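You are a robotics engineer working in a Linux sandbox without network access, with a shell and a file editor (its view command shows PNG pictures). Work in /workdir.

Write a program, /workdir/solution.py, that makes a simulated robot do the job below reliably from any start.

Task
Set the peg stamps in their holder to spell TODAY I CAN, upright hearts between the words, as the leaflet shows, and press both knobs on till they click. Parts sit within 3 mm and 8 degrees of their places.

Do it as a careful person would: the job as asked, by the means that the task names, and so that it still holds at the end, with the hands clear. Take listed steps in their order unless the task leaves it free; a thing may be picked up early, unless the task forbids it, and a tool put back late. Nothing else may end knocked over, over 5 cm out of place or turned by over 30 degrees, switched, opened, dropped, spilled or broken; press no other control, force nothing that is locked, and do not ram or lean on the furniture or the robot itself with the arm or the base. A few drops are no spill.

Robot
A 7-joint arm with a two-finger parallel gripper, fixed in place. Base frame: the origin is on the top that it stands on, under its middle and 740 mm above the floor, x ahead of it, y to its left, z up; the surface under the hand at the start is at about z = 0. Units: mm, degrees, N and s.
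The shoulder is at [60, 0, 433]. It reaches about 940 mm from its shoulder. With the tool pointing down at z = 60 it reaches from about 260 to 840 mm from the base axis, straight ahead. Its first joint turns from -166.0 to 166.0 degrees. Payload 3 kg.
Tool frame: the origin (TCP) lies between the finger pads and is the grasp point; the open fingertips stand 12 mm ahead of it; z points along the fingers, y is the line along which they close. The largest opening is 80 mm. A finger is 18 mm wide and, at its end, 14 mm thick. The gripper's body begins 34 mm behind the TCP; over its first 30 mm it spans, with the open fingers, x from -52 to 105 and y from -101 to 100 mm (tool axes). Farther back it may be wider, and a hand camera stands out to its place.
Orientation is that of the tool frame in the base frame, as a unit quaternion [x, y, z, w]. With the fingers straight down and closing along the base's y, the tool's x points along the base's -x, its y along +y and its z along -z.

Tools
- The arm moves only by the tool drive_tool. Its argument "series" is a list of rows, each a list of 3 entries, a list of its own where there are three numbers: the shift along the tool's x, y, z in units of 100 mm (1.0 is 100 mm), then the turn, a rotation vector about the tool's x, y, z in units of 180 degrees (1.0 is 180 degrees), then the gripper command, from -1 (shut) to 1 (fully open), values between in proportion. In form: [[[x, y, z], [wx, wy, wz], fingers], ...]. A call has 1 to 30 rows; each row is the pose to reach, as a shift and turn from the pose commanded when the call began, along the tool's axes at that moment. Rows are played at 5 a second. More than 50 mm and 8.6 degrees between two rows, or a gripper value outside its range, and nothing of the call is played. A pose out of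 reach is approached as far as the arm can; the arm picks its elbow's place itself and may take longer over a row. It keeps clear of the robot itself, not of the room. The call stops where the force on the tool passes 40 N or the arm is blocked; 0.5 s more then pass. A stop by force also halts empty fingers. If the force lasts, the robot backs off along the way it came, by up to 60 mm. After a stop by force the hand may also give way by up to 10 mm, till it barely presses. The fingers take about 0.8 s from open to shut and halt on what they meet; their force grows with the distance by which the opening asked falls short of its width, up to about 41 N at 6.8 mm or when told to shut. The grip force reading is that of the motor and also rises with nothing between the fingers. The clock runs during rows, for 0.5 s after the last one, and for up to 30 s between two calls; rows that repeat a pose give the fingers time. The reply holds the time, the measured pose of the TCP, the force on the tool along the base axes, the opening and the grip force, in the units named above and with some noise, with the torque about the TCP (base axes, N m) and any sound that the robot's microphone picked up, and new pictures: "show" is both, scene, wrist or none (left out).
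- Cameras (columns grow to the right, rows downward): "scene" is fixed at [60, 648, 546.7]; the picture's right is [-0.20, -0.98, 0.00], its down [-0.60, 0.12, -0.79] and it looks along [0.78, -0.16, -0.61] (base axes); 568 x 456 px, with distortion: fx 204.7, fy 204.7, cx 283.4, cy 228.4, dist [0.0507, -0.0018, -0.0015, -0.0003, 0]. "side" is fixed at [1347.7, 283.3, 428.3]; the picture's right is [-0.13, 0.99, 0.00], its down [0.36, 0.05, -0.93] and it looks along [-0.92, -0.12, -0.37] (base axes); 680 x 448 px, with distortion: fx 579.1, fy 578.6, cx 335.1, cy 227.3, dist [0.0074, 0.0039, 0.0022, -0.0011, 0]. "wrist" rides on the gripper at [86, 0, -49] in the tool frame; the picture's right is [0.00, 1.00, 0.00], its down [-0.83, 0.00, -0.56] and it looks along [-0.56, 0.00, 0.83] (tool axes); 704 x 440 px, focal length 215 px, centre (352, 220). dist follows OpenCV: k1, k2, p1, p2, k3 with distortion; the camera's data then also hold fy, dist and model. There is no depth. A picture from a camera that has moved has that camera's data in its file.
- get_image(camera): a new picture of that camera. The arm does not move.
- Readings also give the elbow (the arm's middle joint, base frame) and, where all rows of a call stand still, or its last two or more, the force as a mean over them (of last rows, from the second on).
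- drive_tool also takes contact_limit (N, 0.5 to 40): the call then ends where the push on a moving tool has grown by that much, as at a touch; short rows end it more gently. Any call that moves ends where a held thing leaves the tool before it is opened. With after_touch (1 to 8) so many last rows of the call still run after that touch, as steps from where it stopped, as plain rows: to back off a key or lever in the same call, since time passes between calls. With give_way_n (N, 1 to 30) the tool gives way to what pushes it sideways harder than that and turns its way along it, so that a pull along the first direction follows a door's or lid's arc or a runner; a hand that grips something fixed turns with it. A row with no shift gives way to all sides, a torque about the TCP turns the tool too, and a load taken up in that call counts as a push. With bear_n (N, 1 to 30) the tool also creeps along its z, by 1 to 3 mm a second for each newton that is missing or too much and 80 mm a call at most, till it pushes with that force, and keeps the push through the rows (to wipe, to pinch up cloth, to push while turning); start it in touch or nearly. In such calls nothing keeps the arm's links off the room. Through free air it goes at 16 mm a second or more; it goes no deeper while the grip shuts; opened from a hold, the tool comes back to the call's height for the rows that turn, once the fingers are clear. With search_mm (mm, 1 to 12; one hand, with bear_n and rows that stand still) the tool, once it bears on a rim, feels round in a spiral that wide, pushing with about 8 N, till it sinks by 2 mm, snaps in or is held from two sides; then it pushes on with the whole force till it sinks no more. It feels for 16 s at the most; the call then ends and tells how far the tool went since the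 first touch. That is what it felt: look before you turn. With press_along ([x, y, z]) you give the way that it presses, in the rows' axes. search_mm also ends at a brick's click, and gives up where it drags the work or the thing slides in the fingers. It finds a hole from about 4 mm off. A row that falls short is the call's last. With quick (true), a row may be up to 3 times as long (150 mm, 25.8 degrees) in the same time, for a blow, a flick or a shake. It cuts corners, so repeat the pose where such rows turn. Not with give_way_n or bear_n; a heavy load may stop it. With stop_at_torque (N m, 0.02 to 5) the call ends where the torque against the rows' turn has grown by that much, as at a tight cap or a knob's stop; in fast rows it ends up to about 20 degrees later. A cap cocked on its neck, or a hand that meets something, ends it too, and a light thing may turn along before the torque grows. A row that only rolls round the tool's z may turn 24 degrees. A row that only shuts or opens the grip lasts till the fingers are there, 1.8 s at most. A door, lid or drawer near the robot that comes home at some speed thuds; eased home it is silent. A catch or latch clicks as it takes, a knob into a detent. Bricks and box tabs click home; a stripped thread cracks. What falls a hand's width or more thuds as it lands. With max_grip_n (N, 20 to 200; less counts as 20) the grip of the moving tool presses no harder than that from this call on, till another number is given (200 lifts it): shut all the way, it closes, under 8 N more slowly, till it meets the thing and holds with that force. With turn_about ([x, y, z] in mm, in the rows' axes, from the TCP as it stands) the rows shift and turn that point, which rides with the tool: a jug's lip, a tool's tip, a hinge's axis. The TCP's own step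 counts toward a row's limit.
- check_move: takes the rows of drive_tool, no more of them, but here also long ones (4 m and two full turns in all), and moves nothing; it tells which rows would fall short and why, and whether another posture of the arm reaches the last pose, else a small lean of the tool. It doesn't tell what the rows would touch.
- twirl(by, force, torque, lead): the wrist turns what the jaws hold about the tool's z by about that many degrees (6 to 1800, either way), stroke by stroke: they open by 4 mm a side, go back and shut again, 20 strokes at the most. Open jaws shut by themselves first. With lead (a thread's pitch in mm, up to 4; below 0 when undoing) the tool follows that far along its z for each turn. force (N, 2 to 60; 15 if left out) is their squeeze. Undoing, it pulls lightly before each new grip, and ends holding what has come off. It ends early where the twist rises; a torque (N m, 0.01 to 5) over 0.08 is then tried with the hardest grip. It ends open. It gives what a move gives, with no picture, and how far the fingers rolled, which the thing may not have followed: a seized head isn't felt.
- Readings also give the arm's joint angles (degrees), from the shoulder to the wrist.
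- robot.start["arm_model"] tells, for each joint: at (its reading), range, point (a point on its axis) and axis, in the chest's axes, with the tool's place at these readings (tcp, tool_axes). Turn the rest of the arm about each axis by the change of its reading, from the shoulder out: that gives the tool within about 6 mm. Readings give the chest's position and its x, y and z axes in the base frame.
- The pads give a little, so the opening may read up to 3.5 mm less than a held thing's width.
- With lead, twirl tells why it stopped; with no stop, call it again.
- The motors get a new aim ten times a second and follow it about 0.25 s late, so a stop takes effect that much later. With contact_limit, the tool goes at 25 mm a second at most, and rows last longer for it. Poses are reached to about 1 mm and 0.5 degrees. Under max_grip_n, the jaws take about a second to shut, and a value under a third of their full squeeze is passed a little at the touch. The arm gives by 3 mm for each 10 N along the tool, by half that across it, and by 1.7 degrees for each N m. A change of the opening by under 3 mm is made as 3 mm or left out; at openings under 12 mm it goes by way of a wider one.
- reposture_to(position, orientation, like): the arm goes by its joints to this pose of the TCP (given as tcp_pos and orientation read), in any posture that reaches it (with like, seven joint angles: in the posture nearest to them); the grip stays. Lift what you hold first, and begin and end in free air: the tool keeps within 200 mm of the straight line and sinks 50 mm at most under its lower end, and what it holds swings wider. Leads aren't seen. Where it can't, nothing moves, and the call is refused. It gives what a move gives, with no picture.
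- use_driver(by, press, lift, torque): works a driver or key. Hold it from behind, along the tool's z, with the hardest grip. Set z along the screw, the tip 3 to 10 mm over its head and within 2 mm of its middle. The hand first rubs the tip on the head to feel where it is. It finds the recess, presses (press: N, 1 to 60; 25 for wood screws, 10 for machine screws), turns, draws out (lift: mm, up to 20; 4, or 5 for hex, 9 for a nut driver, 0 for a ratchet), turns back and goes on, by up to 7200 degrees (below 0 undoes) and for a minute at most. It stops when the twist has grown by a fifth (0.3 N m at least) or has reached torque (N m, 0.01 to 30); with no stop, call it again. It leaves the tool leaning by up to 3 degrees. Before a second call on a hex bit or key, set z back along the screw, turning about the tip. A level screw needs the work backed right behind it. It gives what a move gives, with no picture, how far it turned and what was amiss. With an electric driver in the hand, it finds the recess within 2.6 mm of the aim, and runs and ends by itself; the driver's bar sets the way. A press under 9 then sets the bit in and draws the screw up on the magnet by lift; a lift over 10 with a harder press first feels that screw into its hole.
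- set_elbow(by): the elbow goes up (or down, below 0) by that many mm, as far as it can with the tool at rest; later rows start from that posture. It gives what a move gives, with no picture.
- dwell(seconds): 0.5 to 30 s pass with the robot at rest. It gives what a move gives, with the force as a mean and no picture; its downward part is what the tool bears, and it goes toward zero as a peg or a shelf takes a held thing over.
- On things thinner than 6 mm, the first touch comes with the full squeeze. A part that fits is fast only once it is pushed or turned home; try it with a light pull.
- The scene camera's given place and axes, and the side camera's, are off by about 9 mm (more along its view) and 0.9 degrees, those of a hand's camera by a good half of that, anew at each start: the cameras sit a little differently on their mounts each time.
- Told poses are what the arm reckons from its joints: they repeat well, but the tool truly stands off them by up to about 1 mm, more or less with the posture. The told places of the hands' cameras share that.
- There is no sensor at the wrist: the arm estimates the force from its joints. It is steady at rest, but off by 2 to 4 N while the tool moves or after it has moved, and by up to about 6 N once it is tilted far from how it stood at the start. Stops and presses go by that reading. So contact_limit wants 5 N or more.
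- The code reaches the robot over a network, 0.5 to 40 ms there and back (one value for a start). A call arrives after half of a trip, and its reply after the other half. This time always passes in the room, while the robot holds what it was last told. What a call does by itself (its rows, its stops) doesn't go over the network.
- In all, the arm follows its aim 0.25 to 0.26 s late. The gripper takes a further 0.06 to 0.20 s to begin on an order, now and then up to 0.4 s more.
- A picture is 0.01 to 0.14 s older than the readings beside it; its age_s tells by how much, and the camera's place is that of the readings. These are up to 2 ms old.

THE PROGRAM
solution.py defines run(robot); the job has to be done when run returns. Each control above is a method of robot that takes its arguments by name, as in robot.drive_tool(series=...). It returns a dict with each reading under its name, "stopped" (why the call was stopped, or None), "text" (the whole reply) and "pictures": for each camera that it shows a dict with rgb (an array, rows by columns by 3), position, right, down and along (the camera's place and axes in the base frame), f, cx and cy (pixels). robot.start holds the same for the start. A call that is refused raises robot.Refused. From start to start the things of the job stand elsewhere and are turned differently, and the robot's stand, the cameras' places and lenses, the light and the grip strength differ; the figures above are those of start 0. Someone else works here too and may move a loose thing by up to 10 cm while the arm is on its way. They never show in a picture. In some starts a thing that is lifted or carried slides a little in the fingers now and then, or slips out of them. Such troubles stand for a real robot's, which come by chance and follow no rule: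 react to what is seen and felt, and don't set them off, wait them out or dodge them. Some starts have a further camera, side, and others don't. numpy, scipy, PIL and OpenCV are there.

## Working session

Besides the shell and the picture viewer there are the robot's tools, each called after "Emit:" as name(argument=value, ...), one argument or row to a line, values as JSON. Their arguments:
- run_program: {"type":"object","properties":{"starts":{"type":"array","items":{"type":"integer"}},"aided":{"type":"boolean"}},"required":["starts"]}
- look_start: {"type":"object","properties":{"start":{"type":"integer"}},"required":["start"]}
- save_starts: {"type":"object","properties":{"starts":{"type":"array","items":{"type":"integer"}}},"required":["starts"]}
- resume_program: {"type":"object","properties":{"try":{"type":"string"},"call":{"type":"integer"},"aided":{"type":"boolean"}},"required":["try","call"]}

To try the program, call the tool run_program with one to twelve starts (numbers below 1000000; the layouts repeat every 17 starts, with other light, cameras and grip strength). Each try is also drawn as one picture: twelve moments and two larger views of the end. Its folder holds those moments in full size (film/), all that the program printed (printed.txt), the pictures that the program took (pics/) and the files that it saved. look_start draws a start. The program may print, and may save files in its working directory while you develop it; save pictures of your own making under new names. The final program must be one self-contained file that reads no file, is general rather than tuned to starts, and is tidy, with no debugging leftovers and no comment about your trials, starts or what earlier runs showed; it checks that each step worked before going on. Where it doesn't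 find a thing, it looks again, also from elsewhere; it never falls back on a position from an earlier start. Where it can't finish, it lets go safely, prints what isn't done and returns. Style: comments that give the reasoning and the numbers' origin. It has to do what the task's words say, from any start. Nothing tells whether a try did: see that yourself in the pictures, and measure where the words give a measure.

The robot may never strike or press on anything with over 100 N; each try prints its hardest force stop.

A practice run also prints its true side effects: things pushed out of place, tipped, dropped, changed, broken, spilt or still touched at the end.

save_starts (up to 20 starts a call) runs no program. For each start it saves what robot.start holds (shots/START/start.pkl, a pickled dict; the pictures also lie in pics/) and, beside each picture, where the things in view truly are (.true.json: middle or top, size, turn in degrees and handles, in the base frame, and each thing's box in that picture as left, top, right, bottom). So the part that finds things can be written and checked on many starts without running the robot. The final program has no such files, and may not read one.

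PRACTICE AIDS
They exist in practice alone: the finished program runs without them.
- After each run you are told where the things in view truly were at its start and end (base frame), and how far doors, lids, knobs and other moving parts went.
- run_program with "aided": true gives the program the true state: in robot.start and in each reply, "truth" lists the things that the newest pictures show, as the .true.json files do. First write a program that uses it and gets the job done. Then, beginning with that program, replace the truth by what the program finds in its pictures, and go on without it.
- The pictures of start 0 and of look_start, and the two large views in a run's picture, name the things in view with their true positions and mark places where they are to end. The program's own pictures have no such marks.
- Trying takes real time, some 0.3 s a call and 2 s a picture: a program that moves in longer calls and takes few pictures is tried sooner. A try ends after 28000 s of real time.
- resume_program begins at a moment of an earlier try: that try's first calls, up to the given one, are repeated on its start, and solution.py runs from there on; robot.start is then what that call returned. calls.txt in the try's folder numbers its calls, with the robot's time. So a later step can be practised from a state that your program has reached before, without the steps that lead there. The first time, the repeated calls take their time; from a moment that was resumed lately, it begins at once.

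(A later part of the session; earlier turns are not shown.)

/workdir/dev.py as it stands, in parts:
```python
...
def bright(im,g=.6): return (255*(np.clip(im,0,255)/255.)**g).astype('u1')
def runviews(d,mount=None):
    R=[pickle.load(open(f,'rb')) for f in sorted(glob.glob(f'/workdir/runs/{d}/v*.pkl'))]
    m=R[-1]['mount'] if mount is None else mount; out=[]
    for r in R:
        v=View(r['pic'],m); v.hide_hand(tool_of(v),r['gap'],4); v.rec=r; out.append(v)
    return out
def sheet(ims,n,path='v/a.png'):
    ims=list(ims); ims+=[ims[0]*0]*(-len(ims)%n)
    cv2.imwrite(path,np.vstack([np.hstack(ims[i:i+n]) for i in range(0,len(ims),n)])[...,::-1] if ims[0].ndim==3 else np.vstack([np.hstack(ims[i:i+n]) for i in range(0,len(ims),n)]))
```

View /workdir/v/a.png

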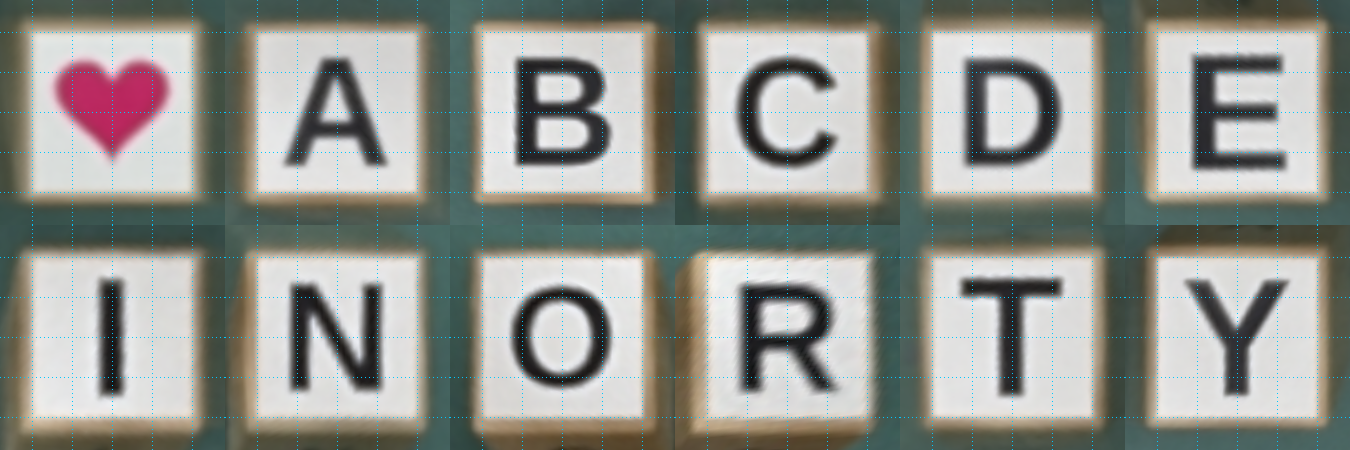

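```bash
cd /workdir && ls && cat mk.sh && cat src/00_head.py src/10_view.py
```

```text
__pycache__
dbg.py
dev.py
dump.py
explib.py
fit0.py
k1.npy
mk.sh
pics
runs
shots
solution.py
src
start0
t1.py
t2.py
t3.py
t4.py
t5.py
tops.pkl
v
x1.py
#!/bin/bash
# usage: mk.sh [extra files...]
cd /workdir; cat src/[0-9]*.py "$@" > solution.py; python3 -m py_compile solution.py && wc -l solution.py
"""Set the peg stamps in their holder to spell TODAY I CAN, then press both knobs on.

The wrist camera does the measuring. It is calibrated against the holder first; then each part is
looked at again just before it is taken, measured in the fingers, and set down by feel.
Units are mm, degrees and N, in the robot's base frame unless a comment says otherwise.
"""
from collections import namedtuple
from itertools import product

import cv2
import numpy as np
from scipy.ndimage import map_coordinates
from scipy.optimize import least_squares
from scipy.spatial.transform import Rotation

PHRASE = "TODAY*I*CAN"  # * is a heart; the leaflet fills the holes from left to right

# Sizes of the things, measured with the calibrated wrist camera.
BOARD_TOP = 6.0
BOARD_SIZE = (800.0, 330.0)
BAR_SIZE = (364.0, 48.0)  # the holder, a bar with a row of square holes and a pin at each end
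BAR_TOP = 22.0
PITCH, HOLE = 25.0, 19.0
PIN_X, PIN_RADIUS, PIN_HEIGHT = 162.0, 4.0, 10.0
PART_HEIGHT = 31.0  # stamps and knobs alike
PART_TOP = BOARD_TOP + PART_HEIGHT
HEAD, HEAD_HEIGHT, PEG, LABEL = 23.0, 16.0, 18.0, 20.0
KNOB_RADIUS = 14.5

# The hand, in tool axes, from the robot's description.
CAMERA = np.array([86.0, 0.0, -49.0])
TIP, FINGER_WIDTH, FINGER_THICKNESS, BODY = 12.0, 18.0, 14.0, -34.0
STAND = ((-230.0, 140.0), (-125.0, 220.0), 100.0)  # x range, y range and top of the robot's own plate


class Trouble(Exception):
    """A step did not work out."""


# ---------------------------------------------------------------- geometry

def turn(vector):
    """Rotation matrix of a rotation vector in radians."""
    return cv2.Rodrigues(np.asarray(vector, float))[0]


def turn_vector(matrix):
    return Rotation.from_matrix(matrix).as_rotvec()


def about_z(angle):
    return turn([0, 0, np.radians(angle)])


def heading(angle):
    return about_z(angle)[:, 0]


def angle_of(vector):
    return np.degrees(np.arctan2(vector[1], vector[0]))


def wrap(angle, period=360):
    return (angle + period / 2) % period - period / 2


def apart(a, b):
    """Distance as seen from above."""
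    return float(np.hypot(a[0] - b[0], a[1] - b[1]))


def lattice(xs, ys, zs):
    return np.array(list(product(xs, ys, zs)), float)


def raster(half_x, half_y, step, z=0.0):
    """A level grid of points about the origin, laid out like a picture with y upward."""
    xs = np.arange(-round(half_x / step), round(half_x / step) + 1) * step
    ys = np.arange(round(half_y / step), -round(half_y / step) - 1, -1) * step
    return np.stack(np.broadcast_arrays(xs[None], ys[:, None], z), -1)


class Pose(namedtuple("Pose", "at yaw tilt")):
    """A place with axes that are turned about z by yaw and then about their own y by tilt."""

    def __new__(cls, at, yaw, tilt=0.0):
        return super().__new__(cls, np.array(at, float), float(yaw), float(tilt))

    @property
    def axes(self):
        return about_z(self.yaw) @ turn([0, np.radians(self.tilt), 0])

    def to_base(self, points):
        return np.asarray(points, float) @ self.axes.T + self.at

    def to_local(self, points):
        return (np.asarray(points, float) - self.at) @ self.axes

    def moved(self, shift):
        return type(self)(self.at + shift, self.yaw, self.tilt)

    def at_height(self, z):
        return self.moved([0, 0, z - self.at[2]])


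class ToolPose(Pose):
    """Fingers down with the camera's side toward yaw; a positive tilt raises the camera's side."""

    @property
    def axes(self):
        return about_z(self.yaw) @ np.diag([1.0, -1.0, -1.0]) @ turn([0, np.radians(self.tilt), 0])


# ---------------------------------------------------------------- pictures

class View:
    """One picture with the geometry of the camera that took it."""

    def __init__(self, picture, mount=np.zeros(6)):
        self.rgb = picture["rgb"].astype(np.float32)
        u, _, vt = np.linalg.svd(np.array([picture[k] for k in ("right", "down", "along")]).T)
        self.told_place, self.told_axes = np.array(picture["position"], float), u @ vt
        self.focal = np.array([picture["f"], picture.get("fy", picture["f"])])
        self.centre = np.array([picture["cx"], picture["cy"]]) - 0.5
        self.dist = picture.get("dist")
        self.clear = np.ones(self.rgb.shape[:2], np.float32)  # 0 where the hand is in the way
        self.remount(mount)
        # Blurring by under a pixel takes out most of the grain and leaves edges where they are.
        self.red, self.green, self.blue = cv2.split(cv2.GaussianBlur(self.rgb, (0, 0), 0.7))
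        soft = cv2.GaussianBlur(self.rgb, (0, 0), 1.2) + 2
        self.tint = np.log(soft[..., 1] / soft[..., 0])  # green over red, which shade does not change

    def remount(self, mount):
        """Apply the camera's mounting error: a shift (mm) and a turn (degrees) in its own axes."""
        self.place = self.told_place + self.told_axes @ mount[:3]
        self.axes = self.told_axes @ turn(np.radians(mount[3:]))

    def project(self, points):
        local = (np.asarray(points, float) - self.place) @ self.axes
        depth = local[..., 2:]
        xy = np.clip(local[..., :2] / np.maximum(depth, 1e-3), -3, 3)
        if self.dist is not None:
            k1, k2, p1, p2, k3 = self.dist
            x, y = xy[..., 0], xy[..., 1]
            r2 = x * x + y * y
            gain = 1 + r2 * (k1 + r2 * (k2 + r2 * k3))
            xy = np.stack([x * gain + 2 * p1 * x * y + p2 * (r2 + 2 * x * x),
                           y * gain + 2 * p2 * x * y + p1 * (r2 + 2 * y * y)], -1)
        return np.where(depth > 1, xy * self.focal + self.centre, -1e3)

    def sample(self, image, points):
        """The image's values at 3-D points (a list or a grid of them); 0 outside the picture."""
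        uv = self.project(points).astype(np.float32)
        grid = uv if uv.ndim == 3 else uv.reshape(1, -1, 2)
        values = cv2.remap(image, grid[..., 0], grid[..., 1], cv2.INTER_LINEAR)
        return values.reshape(uv.shape[:-1] + image.shape[2:])

    def sees(self, points, clear=None):
        return self.sample(self.clear if clear is None else clear, points) > 0.99

    def sharpness(self, point, across=np.eye(3)[:2]):
        """Pixels per mm at a point, in the worse direction of the plane that two axes span."""
        steps = self.project(point + np.asarray(across)) - self.project(point)
        return np.linalg.svd(steps, compute_uv=False)[-1]

    def without(self, solids, margin=2):
        """The clear part of the picture, less convex solids (each given by its corners)."""
        clear = self.clear.copy()
        for corners in solids:
            uv = self.project(corners)
            if uv.min() > -999:
                hull = cv2.convexHull(np.round(uv).astype(np.int32))
                cv2.fillConvexPoly(clear, hull, 0)
                cv2.polylines(clear, [hull], True, 0, 2 * margin + 1)
        return clear

    def hide_hand(self, tool, gap, margin):
        self.clear = self.without([tool.to_base(solid) for solid in finger_solids(gap)], margin)
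        self.clear[int(self.project(tool.to_base([32, 0, BODY]))[1]) - margin:] = 0


def finger_solids(gap):
    """Each finger as a pad and a shank, which slants outward by 14 mm on its way to the body."""
    x, inner, outer = FINGER_WIDTH / 2, gap / 2, gap / 2 + FINGER_THICKNESS + 2
    pad = lattice([-x, x], [inner, outer], [TIP, -9])
    shank = np.r_[lattice([-x, x], [inner, outer], [-9]), lattice([-12, 12], [inner + 2, outer + 14], [BODY])]
    return [solid * [1, side, 1] for solid in (pad, shank) for side in (1, -1)]


Edges = namedtuple("Edges", "pixels normals weights")


def rectangle_edges(half_x, half_y, spacing, centre=(0, 0, 0)):
    """Points round a level rectangle, away from its corners: an array of (point, tangent, outward)."""
    rows = []
    for out, along, reach, half in (((0, 1, 0), (1, 0, 0), half_y, half_x), ((1, 0, 0), (0, 1, 0), half_x, half_y)):
        for side, t in product((1, -1), np.linspace(2 - half, half - 2, int(2 * half / spacing) + 1)):
            outward = side * np.array(out)
            rows.append([centre + reach * outward + t * np.array(along), along, outward])
    return np.array(rows, float)


def find_edges(view, image, pose, model, reach, clear, least=1.5):
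    """Near each model point, the place where the image falls most steeply in its outward direction."""
    points = pose.to_base(model[:, 0])
    pixels = view.project(points)
    tangents = view.project(pose.to_base(model[:, 0] + model[:, 1])) - pixels
    normals = tangents[:, ::-1] * [-1, 1] / (np.linalg.norm(tangents, axis=1)[:, None] + 1e-9)
    outward = view.project(pose.to_base(model[:, 0] + model[:, 2])) - pixels
    normals *= np.sign((outward * normals).sum(1))[:, None]
    step = 0.5
    offsets = np.arange(-reach - 0.5, reach + 0.51, step)
    lines = pixels[:, None] + offsets[None, :, None] * normals[:, None]
    profile = map_coordinates(image, [lines[..., 1], lines[..., 0]], order=3, mode="nearest")
    fall = (profile[:, :-2] - profile[:, 2:]) / (2 * step)
    peak = fall.argmax(1)
    inner = np.clip(peak, 1, fall.shape[1] - 2)
    before, top, after = (fall[np.arange(len(peak)), inner + k] for k in (-1, 0, 1))
    found = offsets[inner + 1] + step / 2 * (before - after) / np.minimum(before - 2 * top + after, -1e-6)
    seen = view.sees(points, clear)
    good = seen & (peak == inner) & (top > least)
    weights = np.where(good, np.sqrt(np.clip(top / (4 * least), 0, 1)), 0)
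    return Edges(pixels + np.where(good, found, 0)[:, None] * normals, normals, weights), seen


def misses(view, pose, model, edges):
    """How many pixels the model lies off the edges found."""
    return ((view.project(pose.to_base(model[:, 0])) - edges.pixels) * edges.normals).sum(1)


def fit_edges(view, image, pose_of, spread, model, reaches, clear, least=1.5):
    """Fit the pose pose_of(change) to a picture, looking ever closer to the model's edges.

    spread is the doubt in each number of the change. Returns the pose and the share of the visible
    model points that lie on an edge.
    """
    change, spread = np.zeros(len(spread)), np.asarray(spread, float)
    for reach in reaches:
        edges, seen = find_edges(view, image, pose_of(change), model, reach, clear, least)
        change = least_squares(
            lambda c: np.r_[misses(view, pose_of(c), model, edges) * edges.weights, 0.5 * c / spread],
            change, loss="cauchy", f_scale=max(0.35, reach / 5), xtol=1e-3, ftol=1e-4).x
    pose = pose_of(change)
    hits = (abs(misses(view, pose, model, edges)) < 1.0) & (edges.weights > 0)
    return pose, hits.sum() / max(seen.sum(), 20)


def sliding(pose):
    """The poses near this one of a thing that can shift and turn but not tip."""
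    return lambda c: Pose(pose.at + [c[0], c[1], c[3] if len(c) > 3 else 0], pose.yaw + c[2])
```

```bash
cd /workdir && cat src/20_holder.py src/40_arm.py
```

```text
# ---------------------------------------------------------------- the board and the holder

TABLE = Pose([450, 0, BOARD_TOP], 0)
TABLE_STEP = 4.0
TABLE_GRID = TABLE.to_base(raster(700, 900, TABLE_STEP))  # all that the arm can reach, and more


def green_patch(views):
    """The largest green patch on the table, as a mask over TABLE_GRID."""
    green = np.zeros(TABLE_GRID.shape[:2], np.uint8)
    for view in views:
        # The board has 1.15 to 1.45 times as much green as red; grey things have up to 1.1 times.
        green |= (view.sample(view.tint, TABLE_GRID) > 0.1) & view.sees(TABLE_GRID) \
            & (view.sample(view.green - 0.96 * view.blue, TABLE_GRID) > 0)
    green = cv2.morphologyEx(green, cv2.MORPH_OPEN, np.ones((5, 5), np.uint8))
    count, labels, stats, _ = cv2.connectedComponentsWithStats(green)
    if count < 2:
        return green > 0
    return labels == 1 + stats[1:, cv2.CC_STAT_AREA].argmax()


def find_board(views):
    """The board's middle and long axis (either way round), and the share of its area that was seen."""
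    points = TABLE_GRID[green_patch(views)][:, :2].astype(np.float32)
    if len(points) < 500:
        return None, 0.0
    (x, y), (length, width), yaw = cv2.minAreaRect(points)
    return Pose([x, y, BOARD_TOP], yaw + (90 if width > length else 0)), length * width / np.prod(BOARD_SIZE)


def facing_reader(board, views):
    """The board's pose with y toward the leaflet, which is where the tops of the letters belong.

    The leaflet is a white sheet behind one long edge; beyond the other edge are only wood and floor.
    """
    paper = []
    for side in (1, -1):
        strip = board.to_base(raster(350, 50, 5) + [0, side * (BOARD_SIZE[1] / 2 + 170), 0])
        count = 0
        for view in views:
            level = view.sample(view.green, board.to_base(raster(300, 120, 10)))
            if level.any():
                red, blue = view.sample(view.red, strip), view.sample(view.blue, strip)
                count += (view.sees(strip) & (blue > 0.78 * red) & (red > 1.15 * np.median(level[level > 0]))).sum()
        paper.append(count)
    return board if paper[0] >= paper[1] else Pose(board.at, board.yaw + 180)


def hole_x(index):
    return (index - (len(PHRASE) - 1) / 2) * PITCH


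def holder_edges(holes):
    """The outline of the bar's top and of the given holes, in the holder's frame (origin on its top)."""
    outline = rectangle_edges(BAR_SIZE[0] / 2, BAR_SIZE[1] / 2, 5)
    rims = [rectangle_edges(HOLE / 2, HOLE / 2, 4, (hole_x(i), 0, 0)) * [[1], [1], [-1]] for i in holes]
    return np.concatenate([outline] + rims)


def search_holder(view, board, holes):
    """The holder's rough pose anywhere on the board: a bright bar with dark holes in a dark surround."""
    step = 2.0
    grid = board.to_base(raster(BOARD_SIZE[0] / 2, BOARD_SIZE[1] / 2 + 20, step, BAR_TOP - BOARD_TOP))
    seen = view.sees(grid).astype(np.float32)
    level = np.log(view.sample(view.red, grid) + 5) * seen
    mean = cv2.GaussianBlur(level, (0, 0), 7) / (cv2.GaussianBlur(seen, (0, 0), 7) + 1e-3)
    contrast = np.clip((level - mean) / 0.25, -1, 1) * seen
    best = (-np.inf, None)
    for yaw in np.arange(-90, 90, 2.0):
        x, y, _ = np.moveaxis(raster(200, 200, step) @ about_z(yaw), -1, 0)
        beyond = np.maximum(abs(x) - BAR_SIZE[0] / 2, abs(y) - BAR_SIZE[1] / 2)
        pattern = (beyond < 0) - (abs(beyond - 6) < 6).astype(np.float32)
        for i in range(len(PHRASE)):
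            pattern[np.maximum(abs(x - hole_x(i)), abs(y)) < HOLE / 2] = -1 if i in holes else 0
        score = cv2.filter2D(contrast, -1, pattern, borderType=cv2.BORDER_CONSTANT)
        if score.max() > best[0]:
            best = (score.max(), Pose(grid.reshape(-1, 3)[score.argmax()], board.yaw + yaw))
    return best[1]


def fit_holder(view, holder, holes, solids=(), reaches=(5, 3, 2)):
    """Refine the holder's pose in one picture; returns it with the share of its edges that agree."""
    return fit_edges(view, view.red, sliding(holder), [10, 10, 5, 1], holder_edges(holes), reaches,
                     view.without(solids))


def calibrate(views, holders):
    """The wrist camera's mounting error, from pictures of the holder taken from all sides.

    holders are the fits to the single pictures. With the right mounting they all agree on one pose.
    Returns the mounting error, that pose and the share of edges that agree in each picture.
    """
    model = holder_edges(range(len(PHRASE)))
    middle = Pose(np.median([h.at for h in holders], axis=0), holders[0].yaw).at_height(BAR_TOP)
    spread = np.array([6, 6, 6, 0.6, 0.6, 0.6, 20, 20, 10, 0.3])  # as told; the height is known well
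    change = np.zeros(10)

    def errors(c, found):
        parts = [0.5 * c / spread]
        for view, edges in zip(views, found):
            view.remount(c[:6])
            parts.append(misses(view, sliding(middle)(c[6:]), model, edges) * edges.weights)
        return np.concatenate(parts)

    for scale in (3, 0.5, 0.35):
        found, seen = zip(*(find_edges(v, v.red, h, model, 2, v.clear) for v, h in zip(views, holders)))
        change = least_squares(errors, change, args=(found,), loss="cauchy", f_scale=scale).x
        errors(change, found)
        holders = [sliding(middle)(change[6:])] * len(views)
    shares = [((abs(misses(v, holders[0], model, e)) < 1) & (e.weights > 0)).sum() / max(s.sum(), 20)
              for v, e, s in zip(views, found, seen)]
    return change[:6], holders[0], shares


# ---------------------------------------------------------------- the arm

class Kinematics:
    """The arm's joints as robot.start tells them, to choose postures with the elbow upright."""

    def __init__(self, start):
        model, chest = start["arm_model"], np.array(start["chest position"])
        self.zero, self.limits = np.array(model["at"]), np.array(model["range"])
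        self.points, self.tcp = np.array(model["point"]) + chest, np.array(model["tcp"]) + chest
        self.axes = np.array(model["axis"]) / np.linalg.norm(model["axis"], axis=1)[:, None]
        self.tool_axes = np.array(model["tool_axes"]).T
        self.shoulder = self.points[1]

    def forward(self, joints):
        """The TCP, the tool's axes, and a point on each joint's axis with that axis."""
        rotation, shift, points, axes = np.eye(3), np.zeros(3), [], []
        for point, axis, angle in zip(self.points, self.axes, np.radians(joints - self.zero)):
            points.append(rotation @ point + shift)
            axes.append(rotation @ axis)
            step = turn(axis * angle)
            shift, rotation = shift + rotation @ (point - step @ point), rotation @ step
        return rotation @ self.tcp + shift, rotation @ self.tool_axes, np.array(points), np.array(axes)

    def bearing(self, point):
        return angle_of(point - self.shoulder)

    def roll(self, pose):
        """Joint 7 at this pose with the elbow upright, within the turn that is centred on its range."""
        middle = self.limits[6].mean()
        return middle + wrap(self.bearing(pose.at) + 180 - pose.yaw - middle)

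    def posture(self, pose):
        """Joint angles for a pose, with joints 3 and 5 as near to zero as can be; None if out of reach."""
        low, high = self.limits[:, 0] + 1, self.limits[:, 1] - 1
        low[3] = 34  # the elbow is straight at 27 degrees, where the arm cannot move outward
        # Near its end stops joint 7 leaves its turning to the elbow, which then swings far out.
        low[6], high[6] = low[6] + 7, high[6] - 7
        if not low[6] < self.roll(pose) < high[6]:
            return None
        joints = np.array([self.bearing(pose.at), 40, 0, 110, 0, 30, self.roll(pose)])
        pull, goal = 1e-4 * np.array([0, 0, 1, 0, 0.5, 0, 0]), pose.axes
        for _ in range(40):
            tcp, tool_axes, points, axes = self.forward(joints)
            error = np.r_[(pose.at - tcp) / 300, turn_vector(goal @ tool_axes.T)]
            jacobian = np.r_[np.cross(axes, tcp - points).T / 300, axes.T]
            step = np.degrees(np.linalg.solve(jacobian.T @ jacobian + np.diag(pull + 2e-4),
                                              jacobian.T @ error - pull * np.radians(joints)))
            before, joints = joints, np.clip(joints + step * min(1, 25 / (abs(step).max() + 1e-9)), low, high)
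            if abs(joints - before).max() < 0.1:
                break
        return joints if np.linalg.norm(error) * 300 < 0.7 and self.upright(joints) else None

    def upright(self, joints, most=100):
        """Whether the elbow keeps to the plane through shoulder and wrist and stays ahead of the shoulder.

        Nothing keeps the arm's links off the room, and a wall can be within 200 mm of the shoulder.
        """
        points = self.forward(joints)[2]
        ahead, aside, _ = (points[3] - self.shoulder) @ about_z(self.bearing(points[4]))
        return ahead > 20 and abs(aside) < most


class Arm:
    """Moves the tool to poses in the base frame and keeps the newest reading."""

    def __init__(self, robot):
        self.robot, self.reading = robot, robot.start
        self.kinematics = Kinematics(robot.start)
        self.pose = self.measured  # the commanded pose, which rows are counted from
        self.opening = 80.0

    @property
    def measured(self):
        axes = Rotation.from_quat(self.reading["orientation"]).as_matrix()
        return ToolPose(self.reading["tcp_pos"], angle_of(axes[:, 1]) + 90,
                        np.degrees(np.arctan2(axes[2, 0], -axes[2, 2])))

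    @property
    def gap(self):
        return self.reading["finger_gap"]

    @property
    def joints(self):
        return np.array(self.reading["joint angles"])

    def path(self, start, goal, step=40.0):
        """Poses along a straight line, turning the way round that keeps joint 7 within its range."""
        kin = self.kinematics
        yaw = wrap(kin.bearing(goal.at) - kin.bearing(start.at)) - (kin.roll(goal) - kin.roll(start))
        if abs(wrap(goal.yaw - start.yaw)) < 10:
            yaw = wrap(goal.yaw - start.yaw)
        tilt = goal.tilt - start.tilt
        count = int(max(1, np.ceil(np.linalg.norm(goal.at - start.at) / step), np.ceil(np.hypot(yaw, tilt) / 8)))
        return [ToolPose(start.at + t * (goal.at - start.at), start.yaw + t * yaw, start.tilt + t * tilt)
                for t in np.arange(1, count + 1) / count]

    def rows(self, poses):
        axes = self.pose.axes
        return [[(self.pose.to_local(pose.at) / 100).tolist(), (turn_vector(axes.T @ pose.axes) / np.pi).tolist(),
                 self.opening / 40 - 1] for pose in poses]

    def drive(self, poses, **options):
        """One call through the poses; returns why it was stopped, if it was."""
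        self.reading = self.robot.drive_tool(series=self.rows(poses), **options)
        astray = np.linalg.norm(self.measured.at - poses[-1].at) > 8
        self.pose = self.measured if self.reading["stopped"] or astray else poses[-1]
        return self.reading["stopped"] or ("fell short" if astray else None)

    def move(self, goal, step=40.0, **options):
        """Go straight to a pose, in stretches between which the elbow is set upright again."""
        poses = self.path(self.pose, goal, step)
        while poses:
            count = max(1, sum(abs(p.yaw - poses[0].yaw) < 70 for p in poses[:24]))
            stretch, poses = poses[:count], poses[count:]
            stopped = self.drive(stretch if poses else stretch + stretch[-1:], **options)
            if stopped:
                return stopped
            if poses:
                self.straighten()
        return None

    def straighten(self):
        """The arm lets its elbow drift while the tool turns; bring it back with the tool in place."""
        wanted = self.kinematics.posture(self.pose)
        if wanted is not None and abs(wanted - self.joints).max() > 14:
            try:
                self.reading = self.robot.reposture_to(
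                    position=self.pose.at.tolist(), like=wanted.tolist(),
                    orientation=Rotation.from_matrix(self.pose.axes).as_quat().tolist())
            except self.robot.Refused:
                return
            if self.reading["stopped"]:
                self.pose = self.measured

    def grip(self, opening, **options):
        self.opening = opening
        return self.drive([self.pose], **options)

    def allows(self, poses):
        """Whether the robot itself says that it can go through these poses without meeting its own body."""
        way = []
        for goal in poses:
            way += self.path(way[-1] if way else self.pose, goal, 150)
        way = way[::-1][::len(way) // 30 + 1][::-1]
        try:
            return "would fall short" not in self.robot.check_move(series=self.rows(way))
        except self.robot.Refused:
            return False
```

```bash
cd /workdir && cat src/50_scene.py src/60_job.py dbg.py x1.py dev.py
```

```text
# ---------------------------------------------------------------- what stands where

def hand_points(gap):
    """Points on the hand's lower surfaces in tool axes, no more than 10 mm apart."""
    inner, outer = gap / 2, gap / 2 + FINGER_THICKNESS
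    across = np.linspace(-FINGER_WIDTH / 2, FINGER_WIDTH / 2, 3)
    finger = np.r_[lattice(across, np.linspace(inner, outer, 3), [TIP, 2]),
                   lattice(across, [outer + 2], [-8]), lattice(across, [outer + 8], [-20])]
    body = lattice(np.linspace(-30, 30, 7), np.linspace(-101, 101, 21), [BODY])
    # The body's full span in x comes from two narrow boxes: the camera, and one on the other side.
    boxes = np.r_[lattice([-52, -42], np.linspace(-18, 18, 5), [-43, -84]),
                  lattice(np.linspace(65, 105, 5), np.linspace(-18, 18, 5), [-38, -75])]
    flanks = lattice([-32, 0, 32], np.linspace(-101, 101, 11), [-65, -100])
    return np.r_[finger, finger * [1, -1, 1], body, boxes, flanks]


def box_distance(points, low, high):
    """Distance of points from a box that is square to their axes; negative inside."""
    beyond = np.maximum(np.asarray(low) - points, points - np.asarray(high))
    return np.linalg.norm(np.maximum(beyond, 0), axis=-1) + np.minimum(beyond.max(-1), 0)


class Scene:
    """The program's map of the board."""

    def __init__(self):
        self.board = None
        self.leaflet_sides = (1, -1)  # till the leaflet has been seen, it may be behind either edge
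        self.holder = None
        self.loose = []
        self.seated = {}  # hole index or pin side -> Part

    def leaflet_distance(self, points):
        """The leaflet leans back at 60 degrees; its foot is taken to be at the board's very edge."""
        local = self.board.to_local(points)
        return np.min([(BOARD_SIZE[1] / 2 - side * local[:, 1]) * 0.866 + local[:, 2] * 0.5
                       for side in self.leaflet_sides], axis=0)

    def clearance(self, points, ignore=None):
        """The least distance of the points from anything known."""
        (x0, x1), (y0, y1), top = STAND
        gaps = [points[:, 2] - BOARD_TOP, self.leaflet_distance(points),
                box_distance(points, (x0, y0, 0), (x1, y1, top)) - 4]  # the plate is known to 4 mm
        low = points[points[:, 2] < 70]
        if len(low) and self.holder is not None:
            half = np.array([BAR_SIZE[0] / 2, BAR_SIZE[1] / 2, 0])
            local = self.holder.to_local(low)
            gaps.append(box_distance(local, -half - [0, 0, BAR_TOP], half))
            gaps.append(box_distance(abs(local[:, :2]) @ np.eye(2, 3) + local * [0, 0, 1],
                                     (PIN_X - PIN_RADIUS, -PIN_RADIUS, 0), (PIN_X + PIN_RADIUS, PIN_RADIUS, PIN_HEIGHT)))
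            gaps += [part.distance(low) for part in self.parts() if part is not ignore]
        return min(gap.min() for gap in gaps)

    def parts(self):
        return self.loose + list(self.seated.values())

    def empty_holes(self):
        return [i for i in range(len(PHRASE)) if i not in self.seated]


# ---------------------------------------------------------------- the job

CARRY = 80.0  # TCP height for travel: a held part's foot then passes 14 mm over the other parts


class Job:
    def __init__(self, robot):
        self.robot, self.arm, self.scene = robot, Arm(robot), Scene()
        self.mount, self.calibrated = np.zeros(6), False

    # ---- getting about

    def look(self):
        view = View(self.robot.get_image(camera="wrist")["pictures"]["wrist"], self.mount)
        view.hide_hand(self.arm.measured, self.arm.gap, 4 if self.calibrated else 20)
        return view

    def reachable(self, pose):
        """Whether the arm gets there with its elbow upright and its links (75 mm thick) off the leaflet."""
        joints = self.arm.kinematics.posture(pose)
        if joints is None:
            return False
        points = self.arm.kinematics.forward(joints)[2]
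        return self.scene.leaflet_distance(np.r_[points[4:], [pose.to_base([0, 0, -207])]]).min() > 75

    def room(self, pose, gap, ignore=None):
        return self.scene.clearance(pose.to_base(hand_points(gap)), ignore)

    def route(self, goal):
        """Waypoints to a pose above the parts: straight if that is free, else by way of the board's middle."""
        start = self.arm.pose
        legs = [[goal]]
        for at in ((start.at + goal.at) / 2, self.scene.board.at):
            via = ToolPose([at[0], at[1], max(CARRY, start.at[2], goal.at[2])], goal.yaw, goal.tilt)
            legs += [[via, goal], [ToolPose(via.at, start.yaw, start.tilt), via, goal]]
        for waypoints in legs:
            poses = [p for a, b in zip([start] + waypoints, waypoints) for p in self.arm.path(a, b)]
            if all(self.room(p, self.arm.opening) > 6 for p in poses[1:-1]) \
                    and all(self.reachable(p) for p in poses[2:-1:3] + waypoints):
                return waypoints
        return None

    def travel(self, goal):
        waypoints = self.route(goal)
        if waypoints is None:
            raise Trouble("no free way")
        for pose in waypoints:
            stopped = self.arm.move(pose)
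            if stopped:
                raise Trouble(stopped)
        self.arm.straighten()

    def look_at(self, target, azimuth, slant, distance, tilt=0.0):
        """A picture of a point from about this direction (slant from the vertical) and distance."""
        options = product((0, 20, -20, 40, -40), (0, 25, -25, 50, -50), (0, 15, -15, 30), (1, 1.25))
        for aside, swing, lean, farther in sorted(
                options, key=lambda o: abs(o[0]) + 0.6 * abs(o[1]) + abs(o[2] - tilt) + 100 * o[3]):
            ray = np.sin(np.radians(slant)) * heading(azimuth + aside) + [0, 0, np.cos(np.radians(slant))]
            aim = ToolPose([0, 0, 0], azimuth + aside + swing, lean)
            pose = aim.moved(target + farther * distance * ray - aim.to_base(CAMERA))
            x, y, z = pose.to_local(target) - CAMERA
            # The picture reaches from 10 degrees behind the camera's foot to the fingertips at 50 degrees.
            in_sight = -5 < np.degrees(np.arctan2(-x, z)) < 46 and abs(y) < 0.7 * np.hypot(x, z)
            if in_sight and pose.at[2] > CARRY - 10 and self.room(pose, self.arm.opening) > 10 \
                    and self.reachable(pose) and self.route(pose):
                self.travel(pose)
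                return self.look()
        return None

    # ---- taking stock

    def find_the_board(self):
        """Get above the board with its pose known, sweeping round if the first pictures miss it."""
        pictures = self.robot.start["pictures"]
        views = [View(pictures["scene"]), View(pictures["wrist"])]
        views[1].hide_hand(self.arm.measured, self.arm.gap, 20)
        board, share = find_board(views)
        height = self.arm.pose.at[2]
        for bearing in (0, 35, -35):
            if share > 0.7:
                break
            self.arm.move(ToolPose(self.arm.kinematics.shoulder * [1, 1, 0] + 480 * heading(bearing)
                                   + [0, 0, max(height, 320)], bearing + 180))
            views.append(self.look())
            board, share = find_board(views)
        if share < 0.4:
            raise Trouble("the board is not to be seen")
        self.scene.board = board
        # Across first and down after that, since the hand may start above the leaflet.
        middle = ToolPose([board.at[0], board.at[1], height], self.arm.pose.yaw)
        stopped = self.arm.move(middle) or self.arm.move(middle.at_height(190))
        if stopped:
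            raise Trouble(stopped)
        self.arm.straighten()
        return views[1:]

    def survey(self):
        scene = self.scene
        views = self.find_the_board()
        board = scene.board
        outward = board.yaw + (0 if board.axes[:, 0] @ board.at > 0 else 180)
        across = [self.look_at(board.at, outward + side, 20, 230) for side in (90, -90)]
        views += [view for view in across if view]
        scene.board = facing_reader(find_board(views)[0], views)
        scene.leaflet_sides = (1,)
        holder = search_holder(views[-1], scene.board, scene.empty_holes())
        close = [self.look_at(holder.at, holder.yaw + side, 25, 160, tilt)
                 for side, tilt in ((90, 0), (180, 0), (-90, 0), (0, 30))]
        close = [view for view in close if view]
        fits = []
        for view in close:
            rough = search_holder(view, scene.board, scene.empty_holes())
            fits.append(fit_holder(view, Pose(rough.at, holder.yaw + wrap(rough.yaw - holder.yaw, 180)), scene.empty_holes()))
        self.mount, scene.holder, shares = calibrate(close, [f[0] for f in fits])
        print("cal", self.mount.round(2), scene.holder, np.round(shares, 2), [round(f[1], 2) for f in fits], scene.board)
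        self.calibrated = True
        for end in (1, -1):
            target = board.at + end * 290 * heading(outward) + 20 * scene.board.axes[:, 1] * -1
            self.look_at(target, outward + 180 * (end > 0), 25, 190)
            self.look_at(target, scene.board.yaw - 90, 25, 170)



# ---- development only
_drive=Arm.drive
def _d(self,poses,**o):
    r=_drive(self,poses,**o); g=self.reading; m=self.measured; t=poses[-1]
    extra={k:v for k,v in g.items() if k not in ('stopped','text','time','tcp_pos','orientation','force','wrist_torque','finger_gap','gripper_force','joint angles','elbow','chest position','chest axes','truth','pictures',"joints allow a turn about the tool's z of",'stops so far')}
    print('  mv t%.0f'%g['time'],t.at.round(1),round(t.yaw,1),round(t.tilt,1),'err',(m.at-t.at).round(1),'F',g['force'],'gap',g['finger_gap'],g['gripper_force'],'q',np.round(g['joint angles']).astype(int).tolist(),o or '',r or '',extra or '')
    return r
Arm.drive=_d
_st=Arm.straighten
def _s(self):
    q=self.joints; _st(self)
    if abs(q-self.joints).max()>0: print('  straighten',q.round(),self.joints.round(),(self.measured.at-self.pose.at).round(1))
Arm.straighten=_s
_look=Job.look; _LOG=[]
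def _l(self,*a,**k):
    import pickle
    got={}; rb=self.robot
    class P:
        def __getattr__(s,n): return getattr(rb,n)
        def get_image(s,**kw): got.update(rb.get_image(**kw)); return got
    self.robot=P()
    try: v=_look(self,*a,**k)
    finally: self.robot=rb
    print('  pic',len(_LOG))
    pickle.dump(dict(pic=got['pictures']['wrist'],gap=self.arm.gap,mount=self.mount,truth=got.get('truth'),t=self.arm.reading['time'],holder=self.scene.holder and tuple(self.scene.holder),board=self.scene.board and tuple(self.scene.board)),open('v%03d.pkl'%len(_LOG),'wb'))
    _LOG.append(1)
    return v
Job.look=_l
def run(robot):
    Job(robot).survey()
import glob,json,pickle,os,sys
for _f in sorted(glob.glob('/workdir/src/[0-9]*.py')): exec(compile(open(_f).read(),_f,'exec'))
def truth(s):
    seen={}
    for f in sorted(glob.glob(f'/workdir/shots/{s}/pics/*.true.json')):
        for t in json.load(open(f))['things']: seen[(t['name'],tuple(t['centre']))]=t
    return list(seen.values())
def start(s): return pickle.load(open(f'/workdir/shots/{s}/start.pkl','rb'))
def loadpic(path):
    p=json.load(open(path.replace('.png','.json'))); p['rgb']=cv2.imread(path)[:,:,::-1].copy(); return p
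CAMAX=np.array([[0,1,0],[-.8272,0,-.562],[-.562,0,.8272]]).T
def tool_of(v):
    R=v.told_axes@CAMAX.T
    return ToolPose(v.told_place-R@CAMERA,angle_of(R[:,1])+90,np.degrees(np.arctan2(R[2,0],-R[2,2])))
def bright(im,g=.6): return (255*(np.clip(im,0,255)/255.)**g).astype('u1')
def runviews(d,mount=None):
    R=[pickle.load(open(f,'rb')) for f in sorted(glob.glob(f'/workdir/runs/{d}/v*.pkl'))]
    m=R[-1]['mount'] if mount is None else mount; out=[]
    for r in R:
        v=View(r['pic'],m); v.hide_hand(tool_of(v),r['gap'],4); v.rec=r; out.append(v)
    return out
def sheet(ims,n,path='v/a.png'):
    ims=list(ims); ims+=[ims[0]*0]*(-len(ims)%n)
    cv2.imwrite(path,np.vstack([np.hstack(ims[i:i+n]) for i in range(0,len(ims),n)])[...,::-1] if ims[0].ndim==3 else np.vstack([np.hstack(ims[i:i+n]) for i in range(0,len(ims),n)]))
```

```bash
cd /workdir && cat > t6.py <<'E'
from dev import *
V=runviews('006_start5')
print(len(V)); print(json.dumps(V[2].rec['truth'][:6],indent=0)[:2500])
sheet([bright(v.rgb,.8) for v in V[2:10]],2)
E
python3 t6.py; ls runs; cat explib.py | head -60
```

```text
10
[
{
"name": "stamp holder",
"centre": [
508.0,
202.0,
19.0
],
"size": [
364.0,
48.0,
26.0
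],
"yaw": -179.0,
"tilt": 0,
"foot_top_z": [
6.0,
32.0
]
},
{
"name": "letter t stamp",
"centre": [
267.0,
245.0,
22.0
],
"size": [
23.0,
23.0,
31.0
],
"yaw": 101.0,
"tilt": 0,
"foot_top_z": [
6.0,
37.0
]
},
{
"name": "letter o stamp",
"centre": [
759.0,
190.0,
22.0
],
"size": [
23.0,
23.0,
31.0
],
"yaw": -175.0,
"tilt": 0,
"foot_top_z": [
6.0,
37.0
]
},
{
"name": "letter d stamp",
"centre": [
677.0,
329.0,
22.0
],
"size": [
23.0,
23.0,
31.0
],
"yaw": -89.0,
"tilt": 0,
"foot_top_z": [
6.0,
37.0
]
},
{
"name": "letter a stamp",
"centre": [
187.0,
323.0,
22.0
],
"size": [
23.0,
23.0,
31.0
],
"yaw": 175.0,
"tilt": 0,
"foot_top_z": [
6.0,
37.0
]
},
{
"name": "letter y stamp",
"centre": [
757.0,
330.0,
22.0
],
"size": [
23.0,
23.0,
31.0
],
"yaw": -179.0,
"tilt": 0,
"foot_top_z": [
6.0,
37.0
]
}
]
002_start1
003_start1
004_start9
005_start9
006_start16
006_start3
006_start5
006_start9
import numpy as np, pickle, cv2
from scipy.spatial.transform import Rotation as Rot
def rotm(v): return cv2.Rodrigues(np.asarray(v,float))[0]
def rotv(R): return Rot.from_matrix(R).as_rotvec()
def wrap(a): return (a+180)%360-180
def down(yaw,tilt=0):
    c,s=np.cos(np.radians(yaw)),np.sin(np.radians(yaw))
    return np.array([[c,s,0],[s,-c,0],[0,0,-1.]])@rotm([0,np.radians(tilt),0])
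class Kin:
    def __init__(s,start):
        m=start['arm_model']; o=np.array(start['chest position'])
        s.q0=np.array(m['at']); s.pt=np.array(m['point'])+o; s.ax=np.array(m['axis']); s.ax/=np.linalg.norm(s.ax,axis=1)[:,None]
        s.tcp=np.array(m['tcp'])+o; s.R0=np.array(m['tool_axes']).T; s.lim=np.array(m['range']); s.sh=s.pt[1]
    def fk(s,q):
        R=np.eye(3); t=np.zeros(3); P=[];A=[]
        for p,a,d in zip(s.pt,s.ax,np.radians(q-s.q0)):
            P.append(R@p+t); A.append(R@a); r=rotm(a*d); t=t+R@(p-r@p); R=R@r
        return R@s.tcp+t,R@s.R0,np.array(P),np.array(A)
    def bearing(s,p): return np.degrees(np.arctan2(p[1]-s.sh[1],p[0]-s.sh[0]))
    def roll(s,p,yaw): return (s.bearing(p)+180-yaw+225)%360-225
    def ik(s,p,yaw,tilt):
        R=down(yaw,tilt); q=np.array([s.bearing(p),40,0,110,0,30,s.roll(p,yaw)],float)
        w=np.array([0,0,1,0,.5,0,0])
        for i in range(60):
            x,Q,P,A=s.fk(q); e=np.r_[(p-x)/300,rotv(R@Q.T)]
            J=np.r_[np.cross(A,x-P).T/300,A.T]
            dq=np.linalg.solve(J.T@J+np.diag(1e-4*w+2e-4),J.T@e-1e-4*w*np.radians(q))
            dq=np.degrees(dq); dq*=min(1,25/abs(dq).max()); q=np.clip(q+dq,s.lim[:,0],s.lim[:,1]); q[3]=max(q[3],28)
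            if abs(dq).max()<.05: break
        return q,np.linalg.norm(e)*300
class Arm:
    def __init__(s,robot):
        s.r=robot; s.last=robot.start; s.g=1.0; s.log=[]; s.k=Kin(robot.start); s.sync()
    def sync(s):
        s.p,s.R=s.meas(); s.yaw=np.degrees(np.arctan2(s.R[1,1],s.R[0,1]))+90
        s.tilt=np.degrees(np.arctan2(s.R[2,0],-s.R[2,2]))
    def meas(s): return np.array(s.last['tcp_pos'],float),Rot.from_quat(s.last['orientation']).as_matrix()
    def say(s,tag):
        mp,mR=s.meas(); q=s.last['joint angles']
        print(tag,s.p.round(1),round(s.yaw),round(s.tilt),'err',(mp-s.p).round(2),np.degrees(rotv(mR@s.R.T)).round(1),'F',s.last['force'],'gap',s.last['finger_gap'],s.last['gripper_force'],'q',np.round(q).astype(int).tolist(),'t',s.last['time'],s.last['stopped'] or '',{k:v for k,v in s.last.items() if k not in ('stopped','text','time','tcp_pos','orientation','force','wrist_torque','finger_gap','gripper_force','joint angles','elbow','chest position','chest axes','truth','pictures',"joints allow a turn about the tool's z of")} or '')
    def path(s,p,yaw,tilt,step):
        r0,r1=s.k.roll(s.p,s.yaw),s.k.roll(p,yaw)
        dy=wrap(s.k.bearing(p)-s.k.bearing(s.p))-(r1-r0)
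        n=int(max(1,np.ceil(np.linalg.norm(p-s.p)/step),np.ceil(np.hypot(dy,tilt-s.tilt)/8)))
        return [(s.p+(p-s.p)*t,s.yaw+dy*t,s.tilt+(tilt-s.tilt)*t) for t in np.arange(1,n+1)/n]
    def rows(s,path): return [[list(s.R.T@(p-s.p)/100),list(rotv(s.R.T@down(y,t))/np.pi),s.g] for p,y,t in path]
    def go(s,p,yaw=None,tilt=None,g=None,step=40,hold=1,**kw):
        if g is not None: s.g=g/40-1
        p=np.array(p,float); yaw=s.yaw if yaw is None else yaw; tilt=s.tilt if tilt is None else tilt
        assert -205<s.k.roll(p,yaw)<115,'roll'
        path=s.path(p,yaw,tilt,step)
        while path:
            part,path=path[:20],path[20:]
            s.last=s.r.drive_tool(series=s.rows(part+([] if path else part[-1:]*hold)),**kw)
            s.p,s.yaw,s.tilt=part[-1]; s.R=down(s.yaw,s.tilt)
            s.say('go')
            if s.last['stopped'] or np.linalg.norm(s.meas()[0]-s.p)>6: s.sync(); break
        return s.last
    def upright(s):
        q,e=s.k.ik(s.p,s.yaw,s.tilt)
```

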